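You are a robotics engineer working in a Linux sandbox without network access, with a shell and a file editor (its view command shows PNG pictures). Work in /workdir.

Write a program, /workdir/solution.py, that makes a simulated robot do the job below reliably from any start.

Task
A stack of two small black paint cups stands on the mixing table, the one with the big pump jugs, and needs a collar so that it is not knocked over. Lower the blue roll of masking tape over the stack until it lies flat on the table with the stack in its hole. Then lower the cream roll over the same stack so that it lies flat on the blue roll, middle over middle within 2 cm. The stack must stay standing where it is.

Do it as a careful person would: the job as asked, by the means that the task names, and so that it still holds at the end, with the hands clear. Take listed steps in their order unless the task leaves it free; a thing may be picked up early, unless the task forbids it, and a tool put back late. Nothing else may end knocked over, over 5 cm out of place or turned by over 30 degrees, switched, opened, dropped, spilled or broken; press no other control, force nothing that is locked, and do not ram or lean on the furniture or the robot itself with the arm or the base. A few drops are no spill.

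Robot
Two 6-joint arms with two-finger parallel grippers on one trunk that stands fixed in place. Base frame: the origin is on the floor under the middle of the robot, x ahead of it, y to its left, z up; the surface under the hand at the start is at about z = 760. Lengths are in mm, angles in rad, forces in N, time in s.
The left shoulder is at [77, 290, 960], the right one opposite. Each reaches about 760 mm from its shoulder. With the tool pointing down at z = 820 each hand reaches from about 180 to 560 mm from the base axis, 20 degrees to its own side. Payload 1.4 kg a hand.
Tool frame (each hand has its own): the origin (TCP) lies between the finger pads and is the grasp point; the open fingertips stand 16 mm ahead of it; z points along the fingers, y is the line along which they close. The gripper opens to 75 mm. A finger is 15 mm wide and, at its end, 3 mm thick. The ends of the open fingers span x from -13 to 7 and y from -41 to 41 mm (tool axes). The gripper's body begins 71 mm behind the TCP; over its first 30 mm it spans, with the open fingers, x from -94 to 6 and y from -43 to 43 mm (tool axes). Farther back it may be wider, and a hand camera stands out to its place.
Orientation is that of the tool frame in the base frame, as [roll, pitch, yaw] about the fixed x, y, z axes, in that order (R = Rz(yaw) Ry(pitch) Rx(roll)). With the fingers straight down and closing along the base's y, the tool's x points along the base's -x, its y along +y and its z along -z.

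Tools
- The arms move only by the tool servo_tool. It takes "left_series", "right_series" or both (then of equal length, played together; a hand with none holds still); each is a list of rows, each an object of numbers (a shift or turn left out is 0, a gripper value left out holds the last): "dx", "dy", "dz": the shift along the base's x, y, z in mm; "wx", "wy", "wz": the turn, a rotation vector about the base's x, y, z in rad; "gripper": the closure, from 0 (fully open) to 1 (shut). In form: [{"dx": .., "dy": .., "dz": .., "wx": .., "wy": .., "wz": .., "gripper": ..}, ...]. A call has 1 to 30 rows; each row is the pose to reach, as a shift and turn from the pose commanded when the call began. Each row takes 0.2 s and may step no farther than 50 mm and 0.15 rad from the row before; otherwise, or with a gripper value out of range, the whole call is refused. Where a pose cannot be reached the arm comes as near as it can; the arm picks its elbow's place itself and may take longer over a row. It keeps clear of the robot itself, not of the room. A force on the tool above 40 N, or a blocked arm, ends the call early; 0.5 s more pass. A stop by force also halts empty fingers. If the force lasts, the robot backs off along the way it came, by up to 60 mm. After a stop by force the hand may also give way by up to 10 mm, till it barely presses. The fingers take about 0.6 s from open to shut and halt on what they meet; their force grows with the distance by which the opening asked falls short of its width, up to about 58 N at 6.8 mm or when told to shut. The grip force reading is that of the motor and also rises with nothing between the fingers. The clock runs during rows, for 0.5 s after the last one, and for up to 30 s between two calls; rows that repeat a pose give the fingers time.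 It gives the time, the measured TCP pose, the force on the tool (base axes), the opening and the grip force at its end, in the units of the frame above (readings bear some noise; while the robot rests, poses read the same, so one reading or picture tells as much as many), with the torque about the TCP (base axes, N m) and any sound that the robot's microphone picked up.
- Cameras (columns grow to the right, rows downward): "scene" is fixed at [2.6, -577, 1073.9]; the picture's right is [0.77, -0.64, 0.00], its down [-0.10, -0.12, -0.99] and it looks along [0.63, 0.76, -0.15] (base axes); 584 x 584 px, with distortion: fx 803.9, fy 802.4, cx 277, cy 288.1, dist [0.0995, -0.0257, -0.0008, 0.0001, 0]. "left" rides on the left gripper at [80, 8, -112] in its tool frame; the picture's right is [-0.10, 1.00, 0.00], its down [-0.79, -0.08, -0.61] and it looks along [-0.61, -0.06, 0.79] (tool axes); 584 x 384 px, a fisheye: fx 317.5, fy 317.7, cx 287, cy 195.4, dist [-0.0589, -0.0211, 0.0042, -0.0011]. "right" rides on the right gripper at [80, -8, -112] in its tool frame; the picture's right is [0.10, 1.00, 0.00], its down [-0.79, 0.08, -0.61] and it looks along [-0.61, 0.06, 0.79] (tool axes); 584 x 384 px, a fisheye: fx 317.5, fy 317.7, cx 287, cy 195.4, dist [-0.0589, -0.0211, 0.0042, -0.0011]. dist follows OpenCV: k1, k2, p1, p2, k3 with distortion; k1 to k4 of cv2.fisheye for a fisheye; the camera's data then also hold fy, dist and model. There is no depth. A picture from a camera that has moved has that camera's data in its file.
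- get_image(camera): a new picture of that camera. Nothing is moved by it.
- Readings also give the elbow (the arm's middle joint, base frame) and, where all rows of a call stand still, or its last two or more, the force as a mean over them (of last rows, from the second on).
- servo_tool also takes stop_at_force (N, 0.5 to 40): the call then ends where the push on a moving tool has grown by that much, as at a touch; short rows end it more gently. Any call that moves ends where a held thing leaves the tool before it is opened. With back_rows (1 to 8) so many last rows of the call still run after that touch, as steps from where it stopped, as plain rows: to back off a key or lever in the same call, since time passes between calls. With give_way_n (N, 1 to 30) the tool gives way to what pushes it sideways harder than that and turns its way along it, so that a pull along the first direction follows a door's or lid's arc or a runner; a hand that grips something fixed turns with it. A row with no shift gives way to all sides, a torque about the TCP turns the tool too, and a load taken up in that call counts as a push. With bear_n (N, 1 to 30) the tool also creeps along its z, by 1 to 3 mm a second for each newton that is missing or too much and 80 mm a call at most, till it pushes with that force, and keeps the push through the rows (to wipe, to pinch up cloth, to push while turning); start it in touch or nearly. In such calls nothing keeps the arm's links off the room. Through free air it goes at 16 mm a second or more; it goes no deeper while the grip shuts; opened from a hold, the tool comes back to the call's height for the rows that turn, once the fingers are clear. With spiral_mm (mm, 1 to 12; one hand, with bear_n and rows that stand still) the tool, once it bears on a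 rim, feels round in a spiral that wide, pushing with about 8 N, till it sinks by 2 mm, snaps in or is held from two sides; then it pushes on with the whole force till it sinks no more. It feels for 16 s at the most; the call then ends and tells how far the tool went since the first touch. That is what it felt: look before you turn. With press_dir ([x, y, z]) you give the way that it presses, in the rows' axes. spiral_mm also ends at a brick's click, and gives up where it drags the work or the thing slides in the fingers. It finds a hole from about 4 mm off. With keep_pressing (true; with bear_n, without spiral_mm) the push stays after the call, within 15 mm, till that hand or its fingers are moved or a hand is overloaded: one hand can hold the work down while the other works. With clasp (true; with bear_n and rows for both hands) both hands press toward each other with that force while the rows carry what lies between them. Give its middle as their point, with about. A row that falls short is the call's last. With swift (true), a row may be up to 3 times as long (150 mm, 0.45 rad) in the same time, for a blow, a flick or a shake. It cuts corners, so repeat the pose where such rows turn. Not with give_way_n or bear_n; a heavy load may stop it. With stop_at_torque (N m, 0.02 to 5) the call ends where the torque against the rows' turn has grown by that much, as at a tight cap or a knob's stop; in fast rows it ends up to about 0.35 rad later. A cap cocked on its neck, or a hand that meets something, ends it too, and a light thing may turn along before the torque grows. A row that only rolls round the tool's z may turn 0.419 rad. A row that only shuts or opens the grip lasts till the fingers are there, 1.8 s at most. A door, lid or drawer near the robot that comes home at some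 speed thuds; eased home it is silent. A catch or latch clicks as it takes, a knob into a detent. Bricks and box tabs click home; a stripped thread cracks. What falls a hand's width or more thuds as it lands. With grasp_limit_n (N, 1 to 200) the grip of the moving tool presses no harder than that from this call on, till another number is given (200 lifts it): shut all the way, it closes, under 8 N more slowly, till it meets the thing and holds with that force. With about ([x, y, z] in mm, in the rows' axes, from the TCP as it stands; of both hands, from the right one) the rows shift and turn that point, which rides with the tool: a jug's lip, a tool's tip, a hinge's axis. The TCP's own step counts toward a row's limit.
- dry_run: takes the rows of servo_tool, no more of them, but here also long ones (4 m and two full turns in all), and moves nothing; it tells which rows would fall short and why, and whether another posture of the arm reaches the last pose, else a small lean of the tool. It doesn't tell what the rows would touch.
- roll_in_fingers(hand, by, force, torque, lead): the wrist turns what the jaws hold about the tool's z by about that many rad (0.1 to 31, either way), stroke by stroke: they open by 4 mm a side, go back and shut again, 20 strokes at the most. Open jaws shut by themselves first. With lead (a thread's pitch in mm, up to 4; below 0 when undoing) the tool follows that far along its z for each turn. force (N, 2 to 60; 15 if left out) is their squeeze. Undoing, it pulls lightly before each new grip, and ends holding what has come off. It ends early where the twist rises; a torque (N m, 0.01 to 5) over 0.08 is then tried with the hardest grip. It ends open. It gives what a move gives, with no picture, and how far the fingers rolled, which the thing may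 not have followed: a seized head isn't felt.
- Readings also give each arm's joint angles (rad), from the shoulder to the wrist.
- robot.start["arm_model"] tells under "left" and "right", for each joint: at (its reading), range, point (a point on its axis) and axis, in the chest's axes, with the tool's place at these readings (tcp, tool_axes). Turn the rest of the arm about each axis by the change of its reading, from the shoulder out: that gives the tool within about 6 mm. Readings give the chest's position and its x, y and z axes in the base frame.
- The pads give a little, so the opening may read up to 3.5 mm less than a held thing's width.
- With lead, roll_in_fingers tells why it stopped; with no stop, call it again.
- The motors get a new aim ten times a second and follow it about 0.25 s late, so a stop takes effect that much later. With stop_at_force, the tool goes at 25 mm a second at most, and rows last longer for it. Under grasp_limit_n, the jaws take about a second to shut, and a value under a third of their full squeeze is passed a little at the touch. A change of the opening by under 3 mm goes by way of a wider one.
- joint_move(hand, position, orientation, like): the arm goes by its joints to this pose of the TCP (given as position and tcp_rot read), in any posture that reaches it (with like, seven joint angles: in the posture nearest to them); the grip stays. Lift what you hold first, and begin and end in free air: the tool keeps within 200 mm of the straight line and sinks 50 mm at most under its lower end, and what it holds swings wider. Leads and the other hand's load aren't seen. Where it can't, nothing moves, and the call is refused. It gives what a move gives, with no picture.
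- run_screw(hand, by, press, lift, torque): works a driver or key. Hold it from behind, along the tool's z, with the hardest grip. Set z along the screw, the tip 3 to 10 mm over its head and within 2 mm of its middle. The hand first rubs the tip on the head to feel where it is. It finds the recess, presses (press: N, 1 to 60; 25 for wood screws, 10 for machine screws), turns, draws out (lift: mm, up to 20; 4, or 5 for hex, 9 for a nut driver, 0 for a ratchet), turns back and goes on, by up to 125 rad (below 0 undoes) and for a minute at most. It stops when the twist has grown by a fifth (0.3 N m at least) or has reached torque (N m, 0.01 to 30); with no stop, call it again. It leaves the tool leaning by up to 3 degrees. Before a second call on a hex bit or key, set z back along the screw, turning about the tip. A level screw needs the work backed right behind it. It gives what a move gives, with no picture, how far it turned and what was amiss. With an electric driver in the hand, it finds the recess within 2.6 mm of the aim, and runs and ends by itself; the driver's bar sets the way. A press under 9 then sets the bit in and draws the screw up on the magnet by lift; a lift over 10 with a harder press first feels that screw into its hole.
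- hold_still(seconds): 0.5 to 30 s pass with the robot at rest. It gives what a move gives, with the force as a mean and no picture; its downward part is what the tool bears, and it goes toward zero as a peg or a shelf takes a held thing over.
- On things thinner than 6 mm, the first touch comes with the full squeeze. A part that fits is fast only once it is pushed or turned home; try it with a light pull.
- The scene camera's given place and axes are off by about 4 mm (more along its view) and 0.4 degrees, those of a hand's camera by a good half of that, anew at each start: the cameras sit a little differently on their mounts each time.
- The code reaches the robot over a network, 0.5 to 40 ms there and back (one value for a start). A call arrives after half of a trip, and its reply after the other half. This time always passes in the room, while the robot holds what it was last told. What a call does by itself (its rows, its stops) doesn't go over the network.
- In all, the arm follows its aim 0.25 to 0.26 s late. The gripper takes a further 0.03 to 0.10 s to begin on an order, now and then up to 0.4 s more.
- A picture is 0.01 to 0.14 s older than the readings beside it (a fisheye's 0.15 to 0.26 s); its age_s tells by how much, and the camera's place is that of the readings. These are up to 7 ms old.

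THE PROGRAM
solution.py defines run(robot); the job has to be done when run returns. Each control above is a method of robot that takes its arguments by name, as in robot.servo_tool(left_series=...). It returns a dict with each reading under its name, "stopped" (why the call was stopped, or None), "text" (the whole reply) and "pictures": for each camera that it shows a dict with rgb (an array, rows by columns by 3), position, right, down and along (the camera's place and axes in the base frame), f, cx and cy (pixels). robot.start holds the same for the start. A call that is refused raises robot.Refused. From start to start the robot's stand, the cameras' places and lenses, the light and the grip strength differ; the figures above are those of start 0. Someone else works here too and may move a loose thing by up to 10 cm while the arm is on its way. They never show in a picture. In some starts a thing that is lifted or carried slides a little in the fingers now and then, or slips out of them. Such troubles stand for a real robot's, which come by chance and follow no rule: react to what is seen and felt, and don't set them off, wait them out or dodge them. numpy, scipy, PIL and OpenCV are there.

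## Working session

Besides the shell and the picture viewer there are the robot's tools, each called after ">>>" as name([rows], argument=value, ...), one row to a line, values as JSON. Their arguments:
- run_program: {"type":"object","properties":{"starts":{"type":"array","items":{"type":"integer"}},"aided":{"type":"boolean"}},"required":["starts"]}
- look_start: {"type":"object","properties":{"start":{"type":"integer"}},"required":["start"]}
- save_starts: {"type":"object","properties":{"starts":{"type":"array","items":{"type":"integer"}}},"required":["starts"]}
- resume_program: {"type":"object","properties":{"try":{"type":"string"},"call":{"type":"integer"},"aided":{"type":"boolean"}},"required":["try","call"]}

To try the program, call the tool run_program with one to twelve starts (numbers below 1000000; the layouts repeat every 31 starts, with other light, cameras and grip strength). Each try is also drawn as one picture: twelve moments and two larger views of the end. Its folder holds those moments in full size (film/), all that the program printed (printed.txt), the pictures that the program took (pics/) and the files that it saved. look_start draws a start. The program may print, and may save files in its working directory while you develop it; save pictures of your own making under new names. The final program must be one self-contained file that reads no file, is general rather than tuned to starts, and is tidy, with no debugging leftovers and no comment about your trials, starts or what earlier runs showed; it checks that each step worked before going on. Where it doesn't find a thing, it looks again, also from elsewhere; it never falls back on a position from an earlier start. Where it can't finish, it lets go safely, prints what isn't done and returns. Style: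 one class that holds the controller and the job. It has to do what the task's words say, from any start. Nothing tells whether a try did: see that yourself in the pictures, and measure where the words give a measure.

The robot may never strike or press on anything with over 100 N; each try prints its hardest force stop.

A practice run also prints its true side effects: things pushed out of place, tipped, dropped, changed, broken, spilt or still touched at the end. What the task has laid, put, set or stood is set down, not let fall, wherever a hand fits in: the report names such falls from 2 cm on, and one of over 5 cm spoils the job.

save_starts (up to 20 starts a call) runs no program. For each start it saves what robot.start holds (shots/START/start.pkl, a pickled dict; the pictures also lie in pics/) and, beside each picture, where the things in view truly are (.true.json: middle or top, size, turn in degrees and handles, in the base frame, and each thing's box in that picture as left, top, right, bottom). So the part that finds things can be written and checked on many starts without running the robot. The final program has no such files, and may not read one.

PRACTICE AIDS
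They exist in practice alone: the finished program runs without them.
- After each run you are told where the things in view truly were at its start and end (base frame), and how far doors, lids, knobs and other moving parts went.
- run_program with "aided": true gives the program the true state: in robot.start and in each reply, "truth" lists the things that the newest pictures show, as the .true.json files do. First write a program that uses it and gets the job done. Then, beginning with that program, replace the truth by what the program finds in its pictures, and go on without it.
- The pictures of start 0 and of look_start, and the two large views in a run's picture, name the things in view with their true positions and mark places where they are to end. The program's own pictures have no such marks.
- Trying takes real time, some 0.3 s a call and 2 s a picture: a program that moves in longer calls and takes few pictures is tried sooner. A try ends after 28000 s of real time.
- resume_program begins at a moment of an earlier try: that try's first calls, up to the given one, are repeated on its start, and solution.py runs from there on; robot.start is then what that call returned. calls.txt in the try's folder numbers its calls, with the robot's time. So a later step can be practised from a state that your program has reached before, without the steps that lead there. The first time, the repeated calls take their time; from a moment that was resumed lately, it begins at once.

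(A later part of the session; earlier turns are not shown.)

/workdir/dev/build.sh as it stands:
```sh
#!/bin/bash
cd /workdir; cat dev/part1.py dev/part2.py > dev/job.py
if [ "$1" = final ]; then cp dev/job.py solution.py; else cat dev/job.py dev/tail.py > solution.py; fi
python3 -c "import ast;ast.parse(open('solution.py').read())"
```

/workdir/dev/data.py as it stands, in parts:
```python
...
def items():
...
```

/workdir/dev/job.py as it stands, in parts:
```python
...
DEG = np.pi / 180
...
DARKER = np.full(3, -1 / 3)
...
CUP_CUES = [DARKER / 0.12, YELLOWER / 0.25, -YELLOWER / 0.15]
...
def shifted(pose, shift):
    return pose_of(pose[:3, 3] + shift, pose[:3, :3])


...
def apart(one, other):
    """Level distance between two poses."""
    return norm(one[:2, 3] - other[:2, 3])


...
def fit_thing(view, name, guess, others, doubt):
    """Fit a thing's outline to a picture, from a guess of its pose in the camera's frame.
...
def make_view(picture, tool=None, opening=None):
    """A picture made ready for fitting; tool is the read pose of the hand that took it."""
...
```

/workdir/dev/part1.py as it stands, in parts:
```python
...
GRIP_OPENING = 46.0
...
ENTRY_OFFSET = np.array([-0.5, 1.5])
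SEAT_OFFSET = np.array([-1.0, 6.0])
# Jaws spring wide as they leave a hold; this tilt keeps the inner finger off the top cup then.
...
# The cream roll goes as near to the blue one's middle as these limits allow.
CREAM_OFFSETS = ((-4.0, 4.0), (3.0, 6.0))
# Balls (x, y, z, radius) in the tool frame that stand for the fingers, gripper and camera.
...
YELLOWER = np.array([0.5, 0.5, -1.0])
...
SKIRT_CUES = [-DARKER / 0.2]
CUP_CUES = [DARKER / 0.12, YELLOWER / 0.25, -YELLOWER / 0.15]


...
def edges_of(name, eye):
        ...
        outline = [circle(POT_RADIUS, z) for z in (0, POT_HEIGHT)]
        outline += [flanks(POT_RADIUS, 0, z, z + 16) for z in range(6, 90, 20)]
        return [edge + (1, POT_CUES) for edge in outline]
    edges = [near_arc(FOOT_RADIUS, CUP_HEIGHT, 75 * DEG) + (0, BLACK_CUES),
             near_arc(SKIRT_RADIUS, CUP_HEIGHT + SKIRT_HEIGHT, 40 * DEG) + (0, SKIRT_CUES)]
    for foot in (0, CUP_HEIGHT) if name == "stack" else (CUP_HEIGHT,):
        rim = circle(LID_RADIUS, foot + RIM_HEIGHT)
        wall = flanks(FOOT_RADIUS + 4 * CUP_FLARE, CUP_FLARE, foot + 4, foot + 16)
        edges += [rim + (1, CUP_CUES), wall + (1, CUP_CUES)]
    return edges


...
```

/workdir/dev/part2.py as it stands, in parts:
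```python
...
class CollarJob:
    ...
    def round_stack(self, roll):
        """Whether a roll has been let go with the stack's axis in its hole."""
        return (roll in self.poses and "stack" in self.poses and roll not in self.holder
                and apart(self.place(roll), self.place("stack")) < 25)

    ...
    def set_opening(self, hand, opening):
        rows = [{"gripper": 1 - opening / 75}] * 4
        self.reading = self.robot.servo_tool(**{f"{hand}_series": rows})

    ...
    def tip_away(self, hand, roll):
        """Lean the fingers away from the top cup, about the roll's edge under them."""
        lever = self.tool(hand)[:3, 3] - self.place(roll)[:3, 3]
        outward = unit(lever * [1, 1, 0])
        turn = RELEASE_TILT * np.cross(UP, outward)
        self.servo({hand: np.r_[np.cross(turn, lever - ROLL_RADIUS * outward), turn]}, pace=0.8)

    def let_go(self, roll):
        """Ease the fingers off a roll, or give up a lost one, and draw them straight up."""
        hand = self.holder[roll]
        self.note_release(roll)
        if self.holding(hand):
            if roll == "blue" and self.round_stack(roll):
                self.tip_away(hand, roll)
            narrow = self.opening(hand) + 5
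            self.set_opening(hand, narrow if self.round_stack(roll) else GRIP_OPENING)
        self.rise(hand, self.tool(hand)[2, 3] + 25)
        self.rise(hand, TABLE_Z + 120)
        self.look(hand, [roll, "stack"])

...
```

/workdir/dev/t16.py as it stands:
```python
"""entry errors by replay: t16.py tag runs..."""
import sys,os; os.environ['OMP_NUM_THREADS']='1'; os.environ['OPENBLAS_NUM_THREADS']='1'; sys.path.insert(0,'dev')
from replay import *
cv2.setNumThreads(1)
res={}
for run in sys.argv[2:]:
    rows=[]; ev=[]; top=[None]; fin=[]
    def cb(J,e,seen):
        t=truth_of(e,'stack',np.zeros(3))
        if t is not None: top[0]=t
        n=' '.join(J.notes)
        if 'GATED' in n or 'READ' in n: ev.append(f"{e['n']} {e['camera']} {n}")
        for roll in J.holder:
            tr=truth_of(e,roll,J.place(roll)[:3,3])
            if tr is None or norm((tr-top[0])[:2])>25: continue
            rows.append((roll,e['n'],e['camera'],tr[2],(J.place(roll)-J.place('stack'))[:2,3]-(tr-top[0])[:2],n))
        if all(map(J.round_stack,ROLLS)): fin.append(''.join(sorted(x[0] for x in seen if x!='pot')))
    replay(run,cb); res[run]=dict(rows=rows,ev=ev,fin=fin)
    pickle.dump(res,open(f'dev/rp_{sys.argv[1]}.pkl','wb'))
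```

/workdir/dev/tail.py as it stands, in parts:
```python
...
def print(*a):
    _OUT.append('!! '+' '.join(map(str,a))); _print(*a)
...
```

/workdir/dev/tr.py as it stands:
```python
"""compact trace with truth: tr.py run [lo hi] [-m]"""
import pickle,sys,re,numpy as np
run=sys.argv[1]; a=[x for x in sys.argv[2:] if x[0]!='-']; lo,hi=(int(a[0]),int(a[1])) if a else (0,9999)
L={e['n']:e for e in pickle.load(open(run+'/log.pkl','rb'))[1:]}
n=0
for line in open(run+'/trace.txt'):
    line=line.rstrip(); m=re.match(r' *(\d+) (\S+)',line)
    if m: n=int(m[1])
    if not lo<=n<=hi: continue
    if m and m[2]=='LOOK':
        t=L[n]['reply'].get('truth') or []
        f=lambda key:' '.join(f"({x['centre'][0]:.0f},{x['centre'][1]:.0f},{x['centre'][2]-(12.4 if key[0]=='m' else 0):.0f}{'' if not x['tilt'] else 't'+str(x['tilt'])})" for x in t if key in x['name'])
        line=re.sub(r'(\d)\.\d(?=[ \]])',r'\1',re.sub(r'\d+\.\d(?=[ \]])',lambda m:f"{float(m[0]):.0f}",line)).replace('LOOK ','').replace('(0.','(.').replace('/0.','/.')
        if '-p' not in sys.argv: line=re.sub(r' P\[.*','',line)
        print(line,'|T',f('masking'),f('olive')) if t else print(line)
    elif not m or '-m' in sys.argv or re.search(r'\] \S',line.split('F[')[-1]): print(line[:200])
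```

View /workdir/dev/show.png

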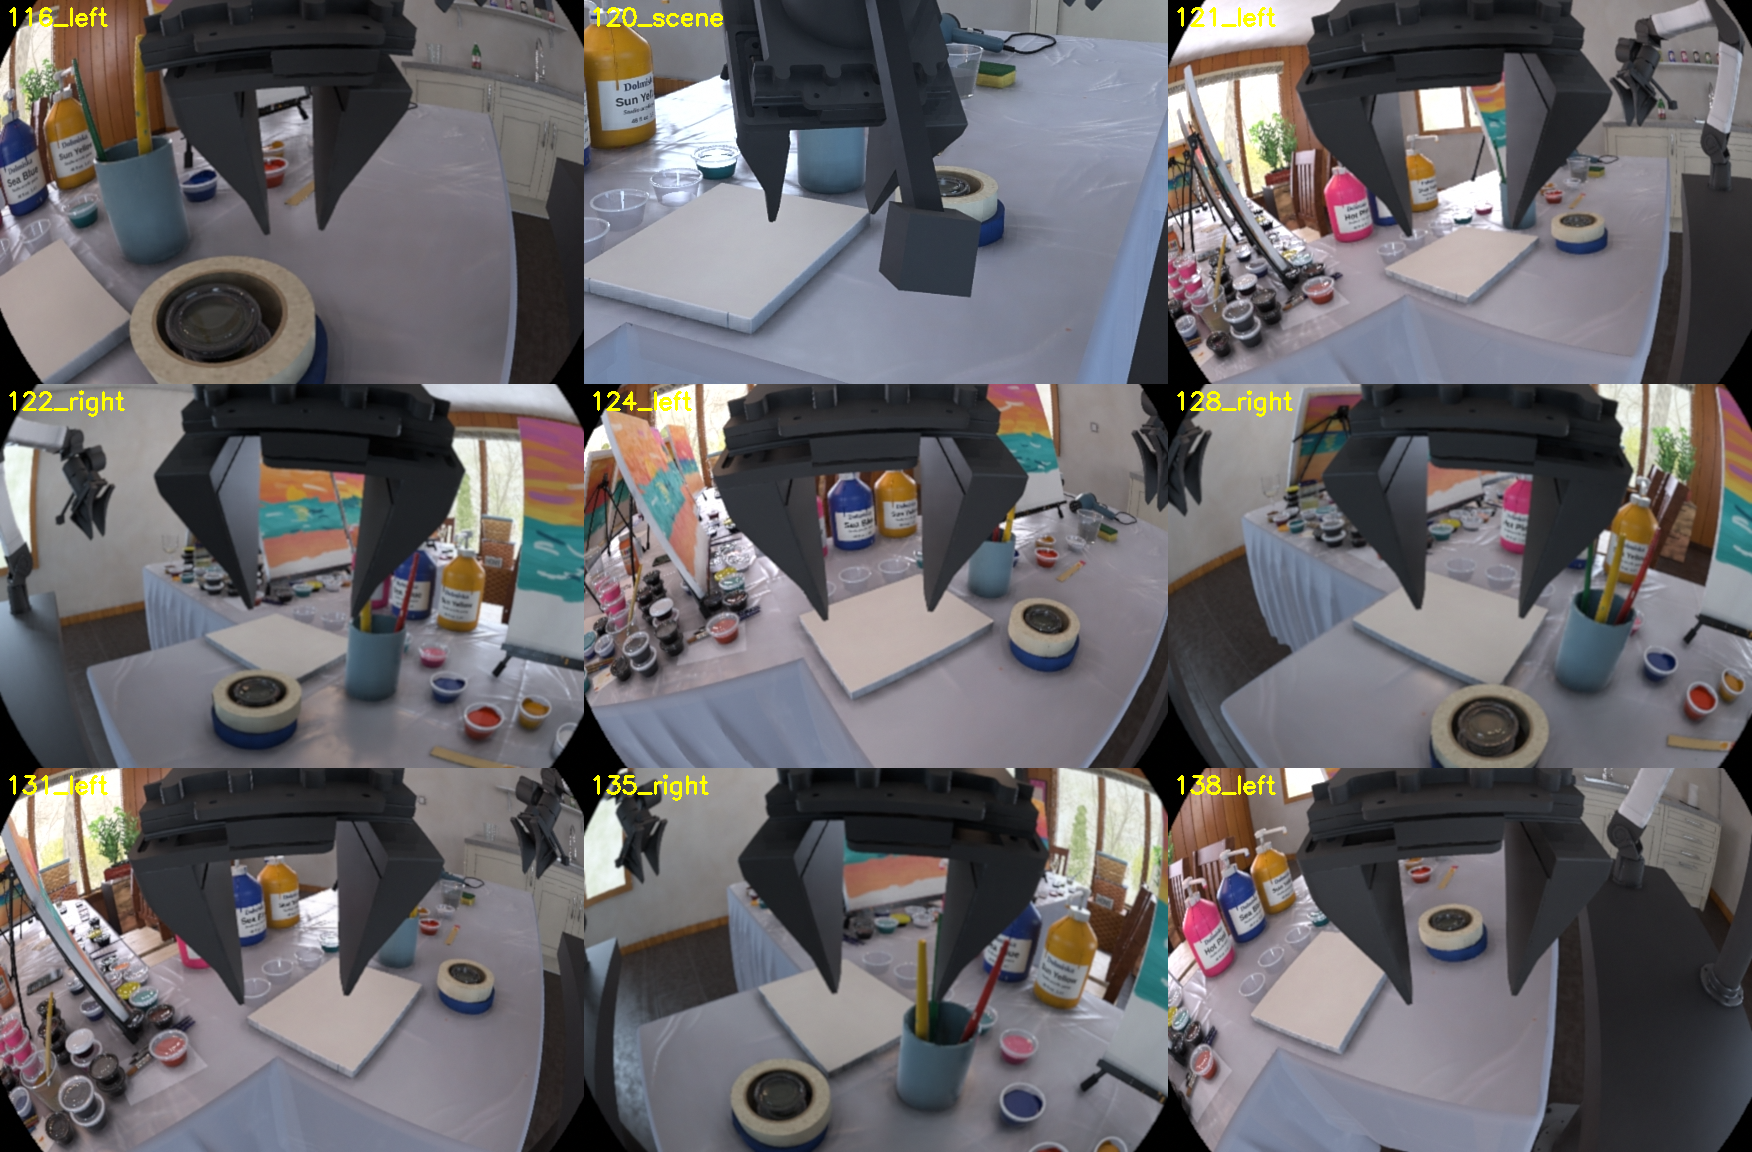

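>>> run_program(starts=[1201,10085,5643,103,105,8], aided=true)

```text
start 1201: the program ran to its end; ended at 143 s after 103 calls; force stops 0; side effects: none; picture: runs/025_start1201/film.png
truly, at the start (base frame, mm): masking tape middle [540.0, -10.0, 788.0], turned -90.0 degrees; mixing table top [615.0, -531.0, 760.0], turned -90.0 degrees; masking tape middle [570.0, 110.0, 788.0], turned -90.0 degrees; cup lid middle [390.0, -100.0, 809.0], turned -90.0 degrees; small cup of olive paint middle [390.0, -100.0, 796.0], turned -90.0 degrees; cup lid middle [390.0, -100.0, 784.0], turned -90.0 degrees; small cup of olive paint middle [390.0, -100.0, 771.0], turned -90.0 degrees; wide brush middle [533.0, -164.0, 873.0], turned -2.0 degrees; round brush middle [583.0, -137.0, 872.0], turned -122.0 degrees; flat brush middle [581.0, -194.0, 872.0], turned 119.0 degrees; brush pot middle [565.0, -165.0, 815.0], turned -90.0 degrees; stir stick middle [485.0, -390.0, 761.0], turned -88.0 degrees; small canvas middle [570.0, 50.0, 768.0], turned 0.0 degrees; mixing cup of coral paint middle [550.0, -360.0, 775.0], turned 67.0 degrees; mixing cup of blue paint middle [610.0, -280.0, 775.0], turned -12.0 degrees; cup lid middle [705.0, -215.0, 791.0], turned -111.0 degrees
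truly, at the end (base frame, mm): masking tape middle [387.0, -108.0, 772.0], turned -99.0 degrees; mixing table top [615.0, -531.0, 760.0], turned -90.0 degrees; masking tape middle [391.0, -106.0, 797.0], turned -121.0 degrees; stir stick middle [485.0, -390.0, 761.0], turned -88.0 degrees; cup lid middle [390.0, -100.0, 809.0], turned -90.0 degrees; small cup of olive paint middle [390.0, -100.0, 796.0], turned -90.0 degrees; wide brush middle [533.0, -164.0, 873.0], turned -2.0 degrees; mixing cup of coral paint middle [550.0, -360.0, 775.0], turned 67.0 degrees; flat brush middle [581.0, -194.0, 872.0], turned 119.0 degrees; round brush middle [583.0, -137.0, 872.0], turned -122.0 degrees; brush pot middle [565.0, -165.0, 815.0], turned -90.0 degrees; mixing cup of white paint middle [545.0, -520.0, 775.0], turned 179.0 degrees; mixing cup of blue paint middle [610.0, -280.0, 775.0], turned -12.0 degrees; mixing cup of yellow paint middle [605.0, -440.0, 775.0], turned -26.0 degrees; water cup middle [550.0, -625.0, 803.0], turned -90.0 degrees
Done: both rolls lie flat round the stack.

start 10085: the program ran to its end; ended at 214 s after 129 calls; force stops 0; side effects: none; picture: runs/025_start10085/film.png
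truly, at the start (base frame, mm): masking tape middle [540.0, -60.0, 788.0], turned -90.0 degrees; mixing table top [615.0, -581.0, 760.0], turned -90.0 degrees; masking tape middle [570.0, 60.0, 788.0], turned -90.0 degrees; cup lid middle [390.0, -150.0, 809.0], turned -90.0 degrees; small cup of olive paint middle [390.0, -150.0, 796.0], turned -90.0 degrees; cup lid middle [390.0, -150.0, 784.0], turned -90.0 degrees; small cup of olive paint middle [390.0, -150.0, 771.0], turned -90.0 degrees; wide brush middle [533.0, -214.0, 873.0], turned -2.0 degrees; round brush middle [583.0, -187.0, 872.0], turned -122.0 degrees; flat brush middle [581.0, -244.0, 872.0], turned 119.0 degrees; small canvas middle [570.0, 0.0, 768.0], turned 0.0 degrees; brush pot middle [565.0, -215.0, 815.0], turned -90.0 degrees; stir stick middle [485.0, -440.0, 761.0], turned -88.0 degrees; mixing cup of coral paint middle [550.0, -410.0, 775.0], turned 67.0 degrees; mixing cup of blue paint middle [610.0, -330.0, 775.0], turned -12.0 degrees; portion cup middle [710.0, 70.0, 775.0], turned 139.0 degrees
truly, at the end (base frame, mm): masking tape middle [384.0, -157.0, 772.0], turned -97.0 degrees; mixing table top [615.0, -581.0, 760.0], turned -90.0 degrees; masking tape middle [389.0, -155.0, 797.0], turned -119.0 degrees; cup lid middle [391.0, -150.0, 809.0], turned -90.0 degrees; small cup of olive paint middle [391.0, -150.0, 796.0], turned -90.0 degrees; wide brush middle [533.0, -214.0, 873.0], turned -2.0 degrees; stir stick middle [485.0, -440.0, 761.0], turned -88.0 degrees; flat brush middle [581.0, -244.0, 872.0], turned 119.0 degrees; round brush middle [583.0, -187.0, 872.0], turned -122.0 degrees; mixing cup of coral paint middle [550.0, -410.0, 775.0], turned 67.0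 degrees; brush pot middle [565.0, -215.0, 815.0], turned -90.0 degrees; mixing cup of blue paint middle [610.0, -330.0, 775.0], turned -12.0 degrees; mixing cup of white paint middle [545.0, -570.0, 775.0], turned 179.0 degrees; mixing cup of yellow paint middle [605.0, -490.0, 775.0], turned -26.0 degrees; cup of black paint middle [674.0, 428.0, 806.0], turned 4.0 degrees
Not done: the final check (can't find the stack of cups).

start 5643: the program ran to its end; ended at 151 s after 103 calls; force stops 0; side effects: none; picture: runs/025_start5643/film.png
truly, at the start (base frame, mm): masking tape middle [540.0, -60.0, 788.0], turned -90.0 degrees; mixing table top [615.0, -581.0, 760.0], turned -90.0 degrees; masking tape middle [570.0, 60.0, 788.0], turned -90.0 degrees; cup lid middle [390.0, -150.0, 809.0], turned -90.0 degrees; small cup of olive paint middle [390.0, -150.0, 796.0], turned -90.0 degrees; cup lid middle [390.0, -150.0, 784.0], turned -90.0 degrees; small cup of olive paint middle [390.0, -150.0, 771.0], turned -90.0 degrees; wide brush middle [533.0, -214.0, 873.0], turned -2.0 degrees; round brush middle [583.0, -187.0, 872.0], turned -122.0 degrees; flat brush middle [581.0, -244.0, 872.0], turned 119.0 degrees; brush pot middle [565.0, -215.0, 815.0], turned -90.0 degrees; small canvas middle [570.0, 0.0, 768.0], turned 0.0 degrees; stir stick middle [485.0, -440.0, 761.0], turned -88.0 degrees; mixing cup of blue paint middle [610.0, -330.0, 775.0], turned -12.0 degrees; mixing cup of coral paint middle [550.0, -410.0, 775.0], turned 67.0 degrees
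truly, at the end (base frame, mm): masking tape middle [383.0, -143.0, 772.0], turned -100.0 degrees; mixing table top [615.0, -581.0, 760.0], turned -90.0 degrees; masking tape middle [386.0, -149.0, 797.0], turned -121.0 degrees; cup lid middle [393.0, -148.0, 809.0], turned -90.0 degrees; small cup of olive paint middle [393.0, -148.0, 796.0], turned -90.0 degrees; wide brush middle [533.0, -214.0, 873.0], turned -2.0 degrees; stir stick middle [485.0, -440.0, 761.0], turned -88.0 degrees; flat brush middle [581.0, -244.0, 872.0], turned 119.0 degrees; round brush middle [583.0, -187.0, 872.0], turned -122.0 degrees; mixing cup of coral paint middle [550.0, -410.0, 775.0], turned 67.0 degrees; brush pot middle [565.0, -215.0, 815.0], turned -90.0 degrees; mixing cup of blue paint middle [610.0, -330.0, 775.0], turned -12.0 degrees; mixing cup of white paint middle [545.0, -570.0, 775.0], turned 179.0 degrees; mixing cup of yellow paint middle [605.0, -490.0, 775.0], turned -26.0 degrees; cup lid middle [674.0, 428.0, 822.0], turned 4.0 degrees; cup of black paint middle [674.0, 428.0, 806.0], turned 4.0 degrees
Done: both rolls lie flat round the stack.

start 103: the program ran to its end; ended at 163 s after 106 calls; force stops 0; side effects: none; picture: runs/025_start103/film.png
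truly, at the start (base frame, mm): masking tape middle [540.0, -60.0, 788.0], turned -90.0 degrees; mixing table top [615.0, -581.0, 760.0], turned -90.0 degrees; masking tape middle [570.0, 60.0, 788.0], turned -90.0 degrees; cup lid middle [390.0, -150.0, 809.0], turned -90.0 degrees; small cup of olive paint middle [390.0, -150.0, 796.0], turned -90.0 degrees; cup lid middle [390.0, -150.0, 784.0], turned -90.0 degrees; wide brush middle [533.0, -214.0, 873.0], turned -2.0 degrees; small cup of olive paint middle [390.0, -150.0, 771.0], turned -90.0 degrees; flat brush middle [581.0, -244.0, 872.0], turned 119.0 degrees; round brush middle [583.0, -187.0, 872.0], turned -122.0 degrees; brush pot middle [565.0, -215.0, 815.0], turned -90.0 degrees; stir stick middle [485.0, -440.0, 761.0], turned -88.0 degrees; small canvas middle [570.0, 0.0, 768.0], turned 0.0 degrees; mixing cup of coral paint middle [550.0, -410.0, 775.0], turned 67.0 degrees; mixing cup of blue paint middle [610.0, -330.0, 775.0], turned -12.0 degrees; cup lid middle [705.0, -265.0, 791.0], turned -111.0 degrees
truly, at the end (base frame, mm): masking tape middle [383.0, -155.0, 772.0], turned -93.0 degrees; mixing table top [615.0, -581.0, 760.0], turned -90.0 degrees; masking tape middle [390.0, -153.0, 797.0], turned -118.0 degrees; cup lid middle [394.0, -148.0, 809.0], turned -90.0 degrees; small cup of olive paint middle [394.0, -148.0, 796.0], turned -90.0 degrees; wide brush middle [533.0, -214.0, 873.0], turned -2.0 degrees; stir stick middle [485.0, -440.0, 761.0], turned -88.0 degrees; flat brush middle [581.0, -244.0, 872.0], turned 119.0 degrees; mixing cup of coral paint middle [550.0, -410.0, 775.0], turned 67.0 degrees; brush pot middle [565.0, -215.0, 815.0], turned -90.0 degrees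; mixing cup of blue paint middle [610.0, -330.0, 775.0], turned -12.0 degrees; mixing cup of white paint middle [545.0, -570.0, 775.0], turned 179.0 degrees; mixing cup of yellow paint middle [605.0, -490.0, 775.0], turned -26.0 degrees; cup lid middle [674.0, 428.0, 822.0], turned 4.0 degrees; cup of black paint middle [674.0, 428.0, 806.0], turned 4.0 degrees; cup lid middle [675.0, 428.0, 791.0], turned -164.0 degrees
Done: both rolls lie flat round the stack.

start 105: the program ran to its end; ended at 159 s after 106 calls; force stops 0; side effects: none; picture: runs/025_start105/film.png
truly, at the start (base frame, mm): masking tape middle [590.0, -10.0, 788.0], turned -90.0 degrees; mixing table top [665.0, -531.0, 760.0], turned -90.0 degrees; masking tape middle [620.0, 110.0, 788.0], turned -90.0 degrees; cup lid middle [440.0, -100.0, 809.0], turned -90.0 degrees; small cup of olive paint middle [440.0, -100.0, 796.0], turned -90.0 degrees; cup lid middle [440.0, -100.0, 784.0], turned -90.0 degrees; small cup of olive paint middle [440.0, -100.0, 771.0], turned -90.0 degrees; wide brush middle [583.0, -164.0, 873.0], turned -2.0 degrees; round brush middle [633.0, -137.0, 872.0], turned -122.0 degrees; flat brush middle [631.0, -194.0, 872.0], turned 119.0 degrees; brush pot middle [615.0, -165.0, 815.0], turned -90.0 degrees; small canvas middle [620.0, 50.0, 768.0], turned 0.0 degrees; stir stick middle [535.0, -390.0, 761.0], turned -88.0 degrees; mixing cup of coral paint middle [600.0, -360.0, 775.0], turned 67.0 degrees; mixing cup of blue paint middle [660.0, -280.0, 775.0], turned -12.0 degrees
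truly, at the end (base frame, mm): masking tape middle [434.0, -92.0, 772.0], turned -102.0 degrees; mixing table top [665.0, -531.0, 760.0], turned -90.0 degrees; masking tape middle [437.0, -100.0, 797.0], turned -106.0 degrees; cup lid middle [443.0, -97.0, 809.0], turned -89.0 degrees; stir stick middle [535.0, -390.0, 761.0], turned -88.0 degrees; small cup of olive paint middle [443.0, -97.0, 796.0], turned -89.0 degrees; wide brush middle [583.0, -164.0, 873.0], turned -2.0 degrees; mixing cup of coral paint middle [600.0, -360.0, 775.0], turned 67.0 degrees; flat brush middle [631.0, -194.0, 872.0], turned 119.0 degrees; brush pot middle [615.0, -165.0, 815.0], turned -90.0 degrees; round brush middle [633.0, -137.0, 872.0], turned -122.0 degrees; mixing cup of white paint middle [595.0, -520.0, 775.0], turned 179.0 degrees; mixing cup of blue paint middle [660.0, -280.0, 775.0], turned -12.0 degrees; mixing cup of yellow paint middle [655.0, -440.0, 775.0], turned -26.0 degrees
Done: both rolls lie flat round the stack.

start 8: the program ran to its end; ended at 149 s after 105 calls; force stops 0; side effects: none; picture: runs/025_start8/film.png
truly, at the start (base frame, mm): masking tape middle [540.0, -10.0, 788.0], turned -90.0 degrees; mixing table top [615.0, -531.0, 760.0], turned -90.0 degrees; masking tape middle [570.0, 110.0, 788.0], turned -90.0 degrees; cup lid middle [390.0, -100.0, 809.0], turned -90.0 degrees; small cup of olive paint middle [390.0, -100.0, 796.0], turned -90.0 degrees; cup lid middle [390.0, -100.0, 784.0], turned -90.0 degrees; small cup of olive paint middle [390.0, -100.0, 771.0], turned -90.0 degrees; wide brush middle [533.0, -164.0, 873.0], turned -2.0 degrees; round brush middle [583.0, -137.0, 872.0], turned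 -122.0 degrees; flat brush middle [581.0, -194.0, 872.0], turned 119.0 degrees; brush pot middle [565.0, -165.0, 815.0], turned -90.0 degrees; stir stick middle [485.0, -390.0, 761.0], turned -88.0 degrees; mixing cup of coral paint middle [550.0, -360.0, 775.0], turned 67.0 degrees; small canvas middle [570.0, 50.0, 768.0], turned 0.0 degrees; mixing cup of blue paint middle [610.0, -280.0, 775.0], turned -12.0 degrees; cup lid middle [715.0, -130.0, 791.0], turned -167.0 degrees
truly, at the end (base frame, mm): masking tape middle [385.0, -108.0, 772.0], turned -102.0 degrees; mixing table top [615.0, -531.0, 760.0], turned -90.0 degrees; masking tape middle [388.0, -105.0, 797.0], turned -121.0 degrees; cup lid middle [390.0, -100.0, 809.0], turned -90.0 degrees; stir stick middle [485.0, -390.0, 761.0], turned -88.0 degrees; small cup of olive paint middle [390.0, -100.0, 796.0], turned -90.0 degrees; wide brush middle [533.0, -164.0, 873.0], turned -2.0 degrees; flat brush middle [581.0, -194.0, 872.0], turned 119.0 degrees; mixing cup of coral paint middle [550.0, -360.0, 775.0], turned 67.0 degrees; round brush middle [583.0, -137.0, 872.0], turned -122.0 degrees; brush pot middle [565.0, -165.0, 815.0], turned -90.0 degrees; mixing cup of white paint middle [545.0, -520.0, 775.0], turned 179.0 degrees; mixing cup of blue paint middle [610.0, -280.0, 775.0], turned -12.0 degrees; mixing cup of yellow paint middle [605.0, -440.0, 775.0], turned -26.0 degrees; water cup middle [550.0, -625.0, 803.0], turned -90.0 degrees; cup lid middle [674.0, 478.0, 822.0], turned 4.0 degrees
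Done: both rolls lie flat round the stack.
```

```bash
cd /workdir && python3 dev/t19.py -c runs/025_* | cut -c1-150; for s in 5643 103 105; do echo == $s; python3 - <<EOF
import pickle,numpy as np
L=pickle.load(open('runs/025_start$s/log.pkl','rb')); last=None
for e in L[1:]:
    if e['kind'] in('grasp','release'): print(e['kind'],e['a']); continue
    t=e['reply'].get('truth') or []
    if e['kind']=='get_image':
        c=[(x['centre'],x['tilt']) for x in t if 'olive' in x['name'] or x['name']=='masking tape' and x['centre'][0]<460 and x['centre'][2]<815]
        c.sort(key=lambda c:c[0][2])
        if c!=last and len(c)>2: print(e['n'],e['camera'],c)
        last=c
EOF
done; python3 dev/tr.py runs/025_start10085 98 200
```

```text
025_start10085 blue  left  lean 35 tcp over roll 25.9 off(ahead,fing) 3.6 8.5  nudged before 0 at release 0.0 0.0
025_start10085 cream left  lean 29 tcp over roll 25.9 off(ahead,fing) 3.5 3.8  nudged before 0 at release 0.6 -0.8
025_start103 blue  left  lean 35 tcp over roll 25.0 off(ahead,fing) 1.5 8.5  nudged before 0 at release 0.0 0.0
025_start103 cream left  lean 31 tcp over roll 27.4 off(ahead,fing) 2.4 1.8  nudged before 0 at release 0.8 -4.4
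025_start105 blue  right lean 31 tcp over roll 24.1 off(ahead,fing) 0.2 10.0  nudged before 0 at release 0.0 0.0
025_start105 cream left  lean 37 tcp over roll 23.0 off(ahead,fing) -2.0 2.2  nudged before 0 at release -0.2 -4.2
025_start1201 blue  left  lean 31 tcp over roll 25.9 off(ahead,fing) 5.6 6.5  nudged before 0 at release 0.0 0.0
025_start1201 cream left  lean 31 tcp over roll 26.5 off(ahead,fing) 5.3 3.0  nudged before 0 at release 0.0 0.0
025_start5643 blue  right lean 29 tcp over roll 28.0 off(ahead,fing) -1.9 9.7  nudged before 0 at release 0.0 0.0
025_start5643 cream left  lean 31 tcp over roll 22.6 off(ahead,fing) -3.0 2.7  nudged before 0 at release -0.0 -3.6
025_start8   blue  left  lean 31 tcp over roll 26.5 off(ahead,fing) 4.7 8.2  nudged before 0 at release 0.0 0.0
025_start8   cream left  lean 31 tcp over roll 25.5 off(ahead,fing) 2.7 4.7  nudged before 0 at release 0.0 0.0
== 5643
grasp ('blue', 'right')
34 right [([390.0, -150.0, 771.0], 0), ([390.0, -150.0, 796.0], 0), ([390.0, -148.0, 813.0], 2)]
36 right [([390.0, -150.0, 771.0], 0), ([390.0, -150.0, 796.0], 0), ([389.0, -149.0, 805.0], 1)]
38 right [([390.0, -150.0, 771.0], 0), ([389.0, -149.0, 795.0], 1), ([390.0, -150.0, 796.0], 0)]
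40 right [([390.0, -150.0, 771.0], 0), ([388.0, -148.0, 786.0], 2), ([390.0, -150.0, 796.0], 0)]
42 right [([390.0, -150.0, 771.0], 0), ([386.0, -148.0, 776.0], 1), ([390.0, -150.0, 796.0], 0)]
44 right [([390.0, -150.0, 771.0], 0), ([386.0, -146.0, 774.0], 1), ([390.0, -150.0, 796.0], 0)]
release ('blue',)
52 right [([390.0, -150.0, 771.0], 0), ([383.0, -143.0, 772.0], 0), ([390.0, -150.0, 796.0], 0)]
grasp ('cream', 'left')
87 left [([390.0, -150.0, 771.0], 0), ([383.0, -143.0, 772.0], 0), ([390.0, -150.0, 796.0], 0), ([388.0, -151.0, 814.0], 0)]
89 left [([390.0, -150.0, 771.0], 0), ([383.0, -143.0, 772.0], 0), ([390.0, -150.0, 796.0], 0), ([387.0, -150.0, 807.0], 1)]
91 left [([390.0, -150.0, 771.0], 0), ([383.0, -143.0, 772.0], 0), ([390.0, -150.0, 796.0], 0), ([386.0, -148.0, 798.0], 1)]
release ('cream',)
98 left [([390.0, -150.0, 771.0], 0), ([383.0, -143.0, 772.0], 0), ([393.0, -148.0, 796.0], 0), ([386.0, -149.0, 797.0], 0)]
103 right [([383.0, -143.0, 772.0], 0), ([393.0, -148.0, 796.0], 0), ([386.0, -149.0, 797.0], 0)]
== 103
grasp ('blue', 'left')
36 left [([390.0, -150.0, 771.0], 0), ([390.0, -150.0, 796.0], 0), ([388.0, -150.0, 807.0], 0)]
38 left [([390.0, -150.0, 771.0], 0), ([386.0, -150.0, 796.0], 0), ([390.0, -150.0, 796.0], 0)]
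40 left [([390.0, -150.0, 771.0], 0), ([387.0, -152.0, 787.0], 0), ([390.0, -150.0, 796.0], 0)]
42 left [([390.0, -150.0, 771.0], 0), ([385.0, -151.0, 779.0], 0), ([390.0, -150.0, 796.0], 0)]
44 left [([390.0, -150.0, 771.0], 0), ([385.0, -152.0, 773.0], 1), ([390.0, -150.0, 796.0], 0)]
release ('blue',)
52 left [([390.0, -150.0, 771.0], 0), ([383.0, -155.0, 772.0], 0), ([390.0, -150.0, 796.0], 0)]
grasp ('cream', 'left')
89 left [([390.0, -150.0, 771.0], 0), ([383.0, -155.0, 772.0], 0), ([390.0, -150.0, 796.0], 0), ([389.0, -151.0, 807.0], 1)]
91 left [([390.0, -150.0, 771.0], 0), ([383.0, -155.0, 772.0], 0), ([390.0, -150.0, 796.0], 0), ([390.0, -153.0, 799.0], 1)]
release ('cream',)
98 left [([390.0, -150.0, 771.0], 0), ([383.0, -155.0, 772.0], 0), ([394.0, -148.0, 796.0], 0), ([390.0, -153.0, 797.0], 0)]
103 right [([383.0, -155.0, 772.0], 0), ([394.0, -148.0, 796.0], 0), ([390.0, -153.0, 797.0], 0)]
== 105
grasp ('blue', 'right')
39 right [([440.0, -100.0, 771.0], 0), ([440.0, -100.0, 796.0], 0), ([438.0, -100.0, 808.0], 1)]
41 right [([440.0, -100.0, 771.0], 0), ([440.0, -100.0, 796.0], 0), ([439.0, -99.0, 800.0], 1)]
43 right [([440.0, -100.0, 771.0], 0), ([437.0, -98.0, 790.0], 1), ([440.0, -100.0, 796.0], 0)]
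45 right [([440.0, -100.0, 771.0], 0), ([436.0, -97.0, 781.0], 1), ([440.0, -100.0, 796.0], 0)]
47 right [([440.0, -100.0, 771.0], 0), ([436.0, -95.0, 773.0], 1), ([440.0, -100.0, 796.0], 0)]
release ('blue',)
55 right [([440.0, -100.0, 771.0], 0), ([434.0, -92.0, 772.0], 0), ([440.0, -100.0, 796.0], 0)]
grasp ('cream', 'left')
92 left [([440.0, -100.0, 771.0], 0), ([434.0, -92.0, 772.0], 0), ([440.0, -100.0, 796.0], 0), ([437.0, -100.0, 807.0], 1)]
94 left [([440.0, -100.0, 771.0], 0), ([434.0, -92.0, 772.0], 0), ([440.0, -100.0, 796.0], 0), ([436.0, -99.0, 798.0], 1)]
release ('cream',)
101 left [([440.0, -100.0, 771.0], 0), ([434.0, -92.0, 772.0], 0), ([443.0, -97.0, 796.0], 0), ([437.0, -100.0, 797.0], 0)]
106 right [([434.0, -92.0, 772.0], 0), ([443.0, -97.0, 796.0], 0), ([437.0, -100.0, 797.0], 0)]
100 left b[386 -158 759]0.1d C[389 -154 787]0.7d(.91/.78) S[393 -149 760](.73/.92) |T (384,-157,760) (389,-155,785) (391,-150,796) (390,-150,771)
103 scene b[386 -158 759]0.1d(.41/.34) c[389 -154 787]0.7d(.56/.54) s[393 -149 760](.48/.32) |T (384,-157,760) (389,-155,785) (391,-150,796) (390,-150,771)
104 left b[385 -158 759]0.2d(.49/.55) C[389 -154 786]0.7d(.92/.77) s[393 -149 760](.45/.78) |T (384,-157,760) (389,-155,785) (391,-150,796) (390,-150,771)
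105 right B[385 -157 760]0.2d(.68/.35) C[389 -156 785]0.8d(.76/.71) s[392 -150 760](.56/1.00) |T (384,-157,760) (389,-155,785) (391,-150,796)
107 left b[385 -157 760]0.2d(.79/.30) C[389 -156 785]0.8d(.85/.92) s[392 -150 760](.53/.52) |T (384,-157,760) (389,-155,785) (391,-150,796)
110 right b[385 -157 760]0.2d C[389 -156 785]0.8d(.74/.80) s[392 -150 760](.44/1.00) |T (384,-157,760) (389,-155,785) (391,-150,796) (390,-150,771)
113 left b[385 -157 760]0.2d(.74/.33) C[389 -156 785]0.8d(.91/.83) s[392 -150 760](.35/.74) |T (384,-157,760) (389,-155,785) (391,-150,796) (390,-150,771)
116 right b[385 -157 760]0.2d(.46/.23) C[389 -156 785]0.8d(.70/.85) s[392 -150 760](.41/1.00) |T (384,-157,760) (389,-155,785) (391,-150,796) (390,-150,771)
119 left b[385 -156 760]0.2d(.71/.33) C[389 -155 785]0.8d(.84/.92) s[392 -150 760](.52/.91) |T (384,-157,760) (389,-155,785) (391,-150,796) (390,-150,771)
122 right b[385 -156 760]0.2d(.56/.36) C[389 -155 785]0.9d(.73/.92) s[392 -150 760](.39/.92) |T (384,-157,760) (389,-155,785) (391,-150,796) (390,-150,771)
125 left b[385 -156 760]0.2d c[389 -155 785]0.8d s[392 -150 760](.30/.42) |T (384,-157,760) (389,-155,785) (391,-150,796) (390,-150,771)
128 right b[385 -156 760]0.2d C[389 -155 785]0.9d(.68/.59) s[392 -150 760](.35/1.00) |T (384,-157,760) (389,-155,785) (391,-150,796) (390,-150,771)
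!! Not done: the final check (can't find the stack of cups).
```

```bash
cd /workdir && cat > dev/t25.py <<'EOF'
"""lid inside both rolls: cue variants, with empty holes as control"""
import sys; sys.path.insert(0,'dev')
import pickle, job
from job import *
def view_of(e):
    c=e['camera']; v=make_view(e['reply']['pictures'][c],*(() if c=='scene' else (e['anchor'],e['opening']))); v.name=c; return v
base=list(job.CUP_CUES)
VAR={'now':base,'both12':base+[-DARKER/0.12],'both20':base+[-DARKER/0.2],'both30':base+[-DARKER/0.3]}
pos={k:[] for k in VAR}; neg={k:[] for k in VAR}; err={k:[] for k in VAR}; runs={k:[] for k in VAR}
for run in sys.argv[1:]:
    L=pickle.load(open(run+'/log.pkl','rb'))
    last=max(i for i,e in enumerate(L) if e['kind']=='release')
    got={k:[] for k in VAR}
    G=[e for e in L[last:] if e['kind']=='get_image'][:4]
    N=[e for e in L[1:] if e['kind']=='get_image' and 'cream' in e.get('seen',()) and not e['holder'] and e['places']['cream'][0,3]>500][:6]
    for e in G+N:
        v=view_of(e); tc=inv(e['cam']); P=e['places']; isneg=any(e is n for n in N)
        if isneg: place=shifted(P['cream'],np.array([3,3,-25.])); others={'cream':tc@P['cream']}
        else: place=P['stack']; others={n:tc@P[n] for n in P if n!='stack'}
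        for k,c in VAR.items():
            job.CUP_CUES[:]=c
            f=fit_thing(v,'top cup',tc@place,others,np.array([4,4,3,2*DEG,2*DEG]))
            if f and f.share>0.45:
                (neg if isneg else pos)[k].append(f.support)
                if not isneg:
                    got[k].append((e is G[0],f.support))
                    if f.support>0.56: err[k].append(apart(e['cam']@f.pose,place))
    for k in VAR: runs[k].append(max([s for first,s in got[k] if not first],default=0))
for k in VAR:
    p,n=np.array(pos[k]),np.array(neg[k])
    print(k,'pos',len(p),np.percentile(p,[10,50,90]).round(2),(p>.56).mean().round(2),'neg',len(n),np.percentile(n,[50,90,100]).round(2),(n>.56).mean().round(2),'err',np.percentile(err[k],[50,90]).round(1),'worst runs',np.sort(runs[k])[:6].round(2))
EOF
time python3 dev/t25.py runs/016_* runs/017_* runs/018_* runs/025_*
```

```text
Traceback (most recent call last):
  File "/workdir/dev/t25.py", line 12, in <module>
    last=max(i for i,e in enumerate(L) if e['kind']=='release')
ValueError: max() iterable argument is empty

real	0m1.501s
user	0m1.038s
sys	0m0.197s
```

```bash
cd /workdir && python3 - <<'EOF'
s=open('dev/t25.py').read()
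s=s.replace("last=max(i for i,e in enumerate(L) if e['kind']=='release')","last=max(i for i,e in enumerate(L) if e.get('holder'))+1")
s=s.replace("L=pickle.load(open(run+'/log.pkl','rb'))","L=[e for e in pickle.load(open(run+'/log.pkl','rb')) if e['kind']=='start' or 'holder' in e]")
open('dev/t25.py','w').write(s)
EOF
time python3 dev/t25.py runs/016_* runs/017_* runs/018_* runs/025_*
```

```text
now pos 104 [0.44 0.6  0.7 ] 0.67 neg 146 [0.33 0.43 0.55] 0.0 err [1.5 2.6] worst runs [0.5  0.52 0.54 0.55 0.57 0.58]
both12 pos 119 [0.48 0.64 0.76] 0.81 neg 144 [0.33 0.44 0.55] 0.0 err [1.6 3.1] worst runs [0.61 0.62 0.63 0.64 0.64 0.66]
both20 pos 112 [0.49 0.65 0.73] 0.81 neg 144 [0.33 0.43 0.55] 0.0 err [1.6 2.7] worst runs [0.56 0.59 0.6  0.6  0.63 0.64]
both30 pos 109 [0.47 0.63 0.73] 0.77 neg 145 [0.33 0.43 0.55] 0.0 err [1.4 2.6] worst runs [0.54 0.58 0.6  0.6  0.62 0.62]
real	1m17.692s
user	1m9.657s
sys	0m1.178s
```

```bash
cd /workdir && python3 - <<'EOF'
s=open('dev/t25.py').read()
s=s.replace("VAR={'now':base,'both12':base+[-DARKER/0.12],'both20':base+[-DARKER/0.2],'both30':base+[-DARKER/0.3]}",
"""VAR={'both12':base+[-DARKER/0.12],'rim12':base+[-DARKER/0.12],'rim20':base+[-DARKER/0.2],'rimLD':[DARKER/0.12,-DARKER/0.12],'rimL':[-DARKER/0.12]}
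e0=job.edges_of""")
s=s.replace("job.CUP_CUES[:]=c","job.CUP_CUES[:]=c; job.edges_of=(lambda n,eye:e0(n,eye)[2:3]) if 'rim' in k else e0")
open('dev/t25.py','w').write(s)
EOF
time python3 dev/t25.py runs/016_* runs/017_* runs/018_* runs/025_*
```

```text
both12 pos 119 [0.48 0.64 0.76] 0.81 neg 144 [0.33 0.44 0.55] 0.0 err [1.6 3.1] worst runs [0.61 0.62 0.63 0.64 0.64 0.66]
rim12 pos 123 [0.52 0.73 0.87] 0.87 neg 156 [0.48 0.67 0.94] 0.22 err [1.8 2.9] worst runs [0.49 0.67 0.68 0.69 0.72 0.73]
rim20 pos 123 [0.49 0.68 0.81] 0.8 neg 156 [0.47 0.67 0.94] 0.21 err [2.2 3.5] worst runs [0.56 0.64 0.65 0.66 0.68 0.69]
rimLD pos 123 [0.55 0.73 0.86] 0.89 neg 156 [0.48 0.67 0.94] 0.22 err [1.8 3. ] worst runs [0.54 0.67 0.68 0.69 0.71 0.72]
rimL pos 124 [0.39 0.73 0.89] 0.73 neg 156 [0.   0.09 0.53] 0.0 err [1.3 2.7] worst runs [0.43 0.65 0.67 0.68 0.69 0.71]
real	1m9.366s
user	1m6.065s
sys	0m1.064s
```

```bash
cd /workdir && python3 - <<'EOF'
def rep(a,b):
    global s
    assert s.count(a)==1,a
    s=s.replace(a,b)
s=open('dev/part1.py').read()
rep('''CUP_CUES = [DARKER / 0.12, YELLOWER / 0.25, -YELLOWER / 0.15]
''','''STACK_CUES = [DARKER / 0.12, YELLOWER / 0.25, -YELLOWER / 0.15]
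# Against the shade in a roll's hole a cup may also look lighter.
CUP_CUES = {"stack": STACK_CUES, "top cup": STACK_CUES + [-DARKER / 0.12]}
''')
rep("edges += [rim + (1, CUP_CUES), wall + (1, CUP_CUES)]","edges += [rim + (1, CUP_CUES[name]), wall + (1, CUP_CUES[name])]")
rep("SEAT_OFFSET = np.array([-1.0, 6.0])","SEAT_OFFSET = np.array([-1.0, 5.0])")
rep('((-4.0, 4.0), (3.0, 6.0))','((-3.0, 3.0), (2.0, 4.5))')
open('dev/part1.py','w').write(s)
s=open('dev/part2.py').read()
rep('''            if roll == "blue" and self.round_stack(roll):
                self.tip_away(hand, roll)
            narrow = self.opening(hand) + 5
            self.set_opening(hand, narrow if self.round_stack(roll) else GRIP_OPENING)
''','''            opening = GRIP_OPENING
            if self.round_stack(roll):
                self.tip_away(hand, roll)
                opening = self.opening(hand) + 5
            self.set_opening(hand, opening)
''')
open('dev/part2.py','w').write(s)
EOF
dev/build.sh; cat dev/rp.sh; cat dev/t17.py; cat /tmp/bash_jobs.1000/ae5218d91996/cmd* 2>/dev/null | tail -8; ls /tmp/bash_jobs.1000/ae5218d91996/; python3 -c "
import pickle
for i in (0,1):
    d=pickle.load(open(f'dev/rp_v2{i}.pkl','rb')); print(list(d) if isinstance(d,dict) else type(d))"
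```

```text
#!/bin/bash
# rp.sh tag runs... : replay on two cores
cd /workdir; tag=$1; shift; a=(); b=(); i=0
for r in "$@"; do if (( i++ % 2 )); then a+=($r); else b+=($r); fi; done
python3 dev/t16.py ${tag}0 "${a[@]}" & python3 dev/t16.py ${tag}1 "${b[@]}"; wait
import sys,pickle,glob,numpy as np
from numpy.linalg import norm
for tag in sys.argv[1:]:
    if tag[0]=='-': continue
    res={}
    for f in sorted(glob.glob(f'dev/rp_{tag}[01].pkl')): res.update(pickle.load(open(f,'rb')))
    print('==',tag,len(res))
    for roll in ('blue','cream'):
        pre=[];post=[]
        for run,r in sorted(res.items()):
            a=[x for x in r['rows'] if x[0]==roll and x[3]>=810]; b=[x for x in r['rows'] if x[0]==roll and x[3]<810]
            pre.append(norm(a[-1][4])); post.append(max(norm(x[4]) for x in b))
        print(roll,'pre ',' '.join(f'{v:.1f}' for v in pre),f'| rms {np.sqrt(np.mean(np.square(pre))):.2f}')
        print(roll,'post',' '.join(f'{v:.1f}' for v in post),f'| rms {np.sqrt(np.mean(np.square(post))):.2f}')
    print('final',' '.join('/'.join(r['fin'][:4]) for run,r in sorted(res.items())))
    if '-e' in sys.argv:
        for run,r in sorted(res.items()):
            for x in r['ev']: print('  ',run[5:],x[:150])
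pid
rc
stderr
stdout
waiter
['runs/017_start11', 'runs/017_start13', 'runs/017_start15', 'runs/017_start17', 'runs/017_start9', 'runs/018_start20', 'runs/018_start22', 'runs/018_start24', 'runs/018_start26', 'runs/018_start28', 'runs/018_start30']
['runs/017_start10', 'runs/017_start12', 'runs/017_start14', 'runs/017_start16', 'runs/017_start18', 'runs/018_start19', 'runs/018_start21', 'runs/018_start23', 'runs/018_start25', 'runs/018_start27', 'runs/018_start29']
```

```bash
cd /workdir && (dev/rp.sh v3 runs/017_* runs/018_* && python3 dev/t17.py v2 v3) 2>&1 | tail -20
```

```text
Still running in the background as job /tmp/bash_jobs.1000/3549116fb25c (pid 6462).
```

```bash
cat /tmp/bash_jobs.1000/3549116fb25c/stdout
```

```text
== v2 22
blue pre  0.9 1.6 1.4 1.4 1.7 0.9 0.4 0.4 0.3 0.5 1.2 1.2 1.3 0.4 0.6 1.3 0.7 0.6 1.7 1.2 0.1 0.6 | rms 1.04
blue post 1.0 3.3 1.5 1.3 2.4 1.4 1.2 1.4 0.8 1.3 0.9 1.7 1.2 1.1 1.2 1.5 1.1 0.6 1.3 1.9 0.6 0.8 | rms 1.46
cream pre  1.0 0.5 1.1 0.9 0.5 0.2 0.5 0.6 1.0 0.4 0.6 0.8 0.6 0.1 2.5 1.0 0.4 1.0 0.5 1.4 1.1 1.0 | rms 0.95
cream post 1.5 1.3 0.8 1.5 0.8 1.4 0.9 1.3 1.5 1.1 1.8 1.4 0.9 1.6 2.2 1.4 1.4 1.0 0.8 2.1 1.4 0.9 | rms 1.37
final cs/bcs/c/bc cs/bc/c/bcs cs/bc/c/bcs cs/bc/c/bcs cs/bcs/c/bcs cs/bcs/c/bc cs/bcs/c/bcs cs/bc/c/bcs cs/bc/cs/bcs cs/bc/c/bcs cs/bcs/c/bcs cs/bcs/c/bcs cs/cs/cs/bc cs/bc/c/bcs cs/c/c/bcs cs/bc/bc/bcs cs/cs/c/bc cs/bc/c/bcs cs/bc/bc/bcs cs/c/cs/bcs cs/bcs/c/bcs cs/c/c/bcs
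== v3 22
blue pre  0.9 1.6 1.4 1.4 1.7 0.9 0.4 0.4 0.3 0.5 1.2 1.2 1.3 0.4 0.6 1.3 0.7 0.6 1.7 1.2 0.1 0.6 | rms 1.04
blue post 1.0 3.3 1.5 1.3 2.4 1.4 1.2 1.4 0.8 1.3 0.9 1.7 1.2 1.1 1.2 1.5 1.1 0.6 1.3 1.9 0.6 0.8 | rms 1.46
cream pre  0.9 0.3 0.7 1.1 0.8 0.7 0.5 0.9 1.1 0.4 0.7 0.7 0.5 0.7 3.0 0.5 0.8 0.8 0.6 1.6 1.1 0.7 | rms 1.02
cream post 2.0 1.3 0.8 2.6 0.8 2.3 0.8 1.2 1.5 1.5 1.7 1.3 0.7 1.7 3.1 2.5 1.5 1.2 1.0 2.1 1.4 0.8 | rms 1.67
final cs/bcs/c/bcs cs/bcs/cs/bcs cs/bc/cs/bcs cs/bc/c/bcs cs/bcs/c/bcs cs/bcs/c/bcs cs/bcs/c/bcs cs/bcs/c/bcs cs/bcs/cs/bcs cs/bcs/c/bcs cs/bcs/c/bcs cs/bcs/c/bcs cs/cs/cs/bcs cs/bcs/c/bcs cs/cs/cs/bcs cs/bcs/bcs/bcs cs/cs/c/bc cs/bcs/c/bcs cs/bcs/cs/bc cs/cs/cs/bcs cs/bcs/c/bcs cs/c/cs/bcs
```

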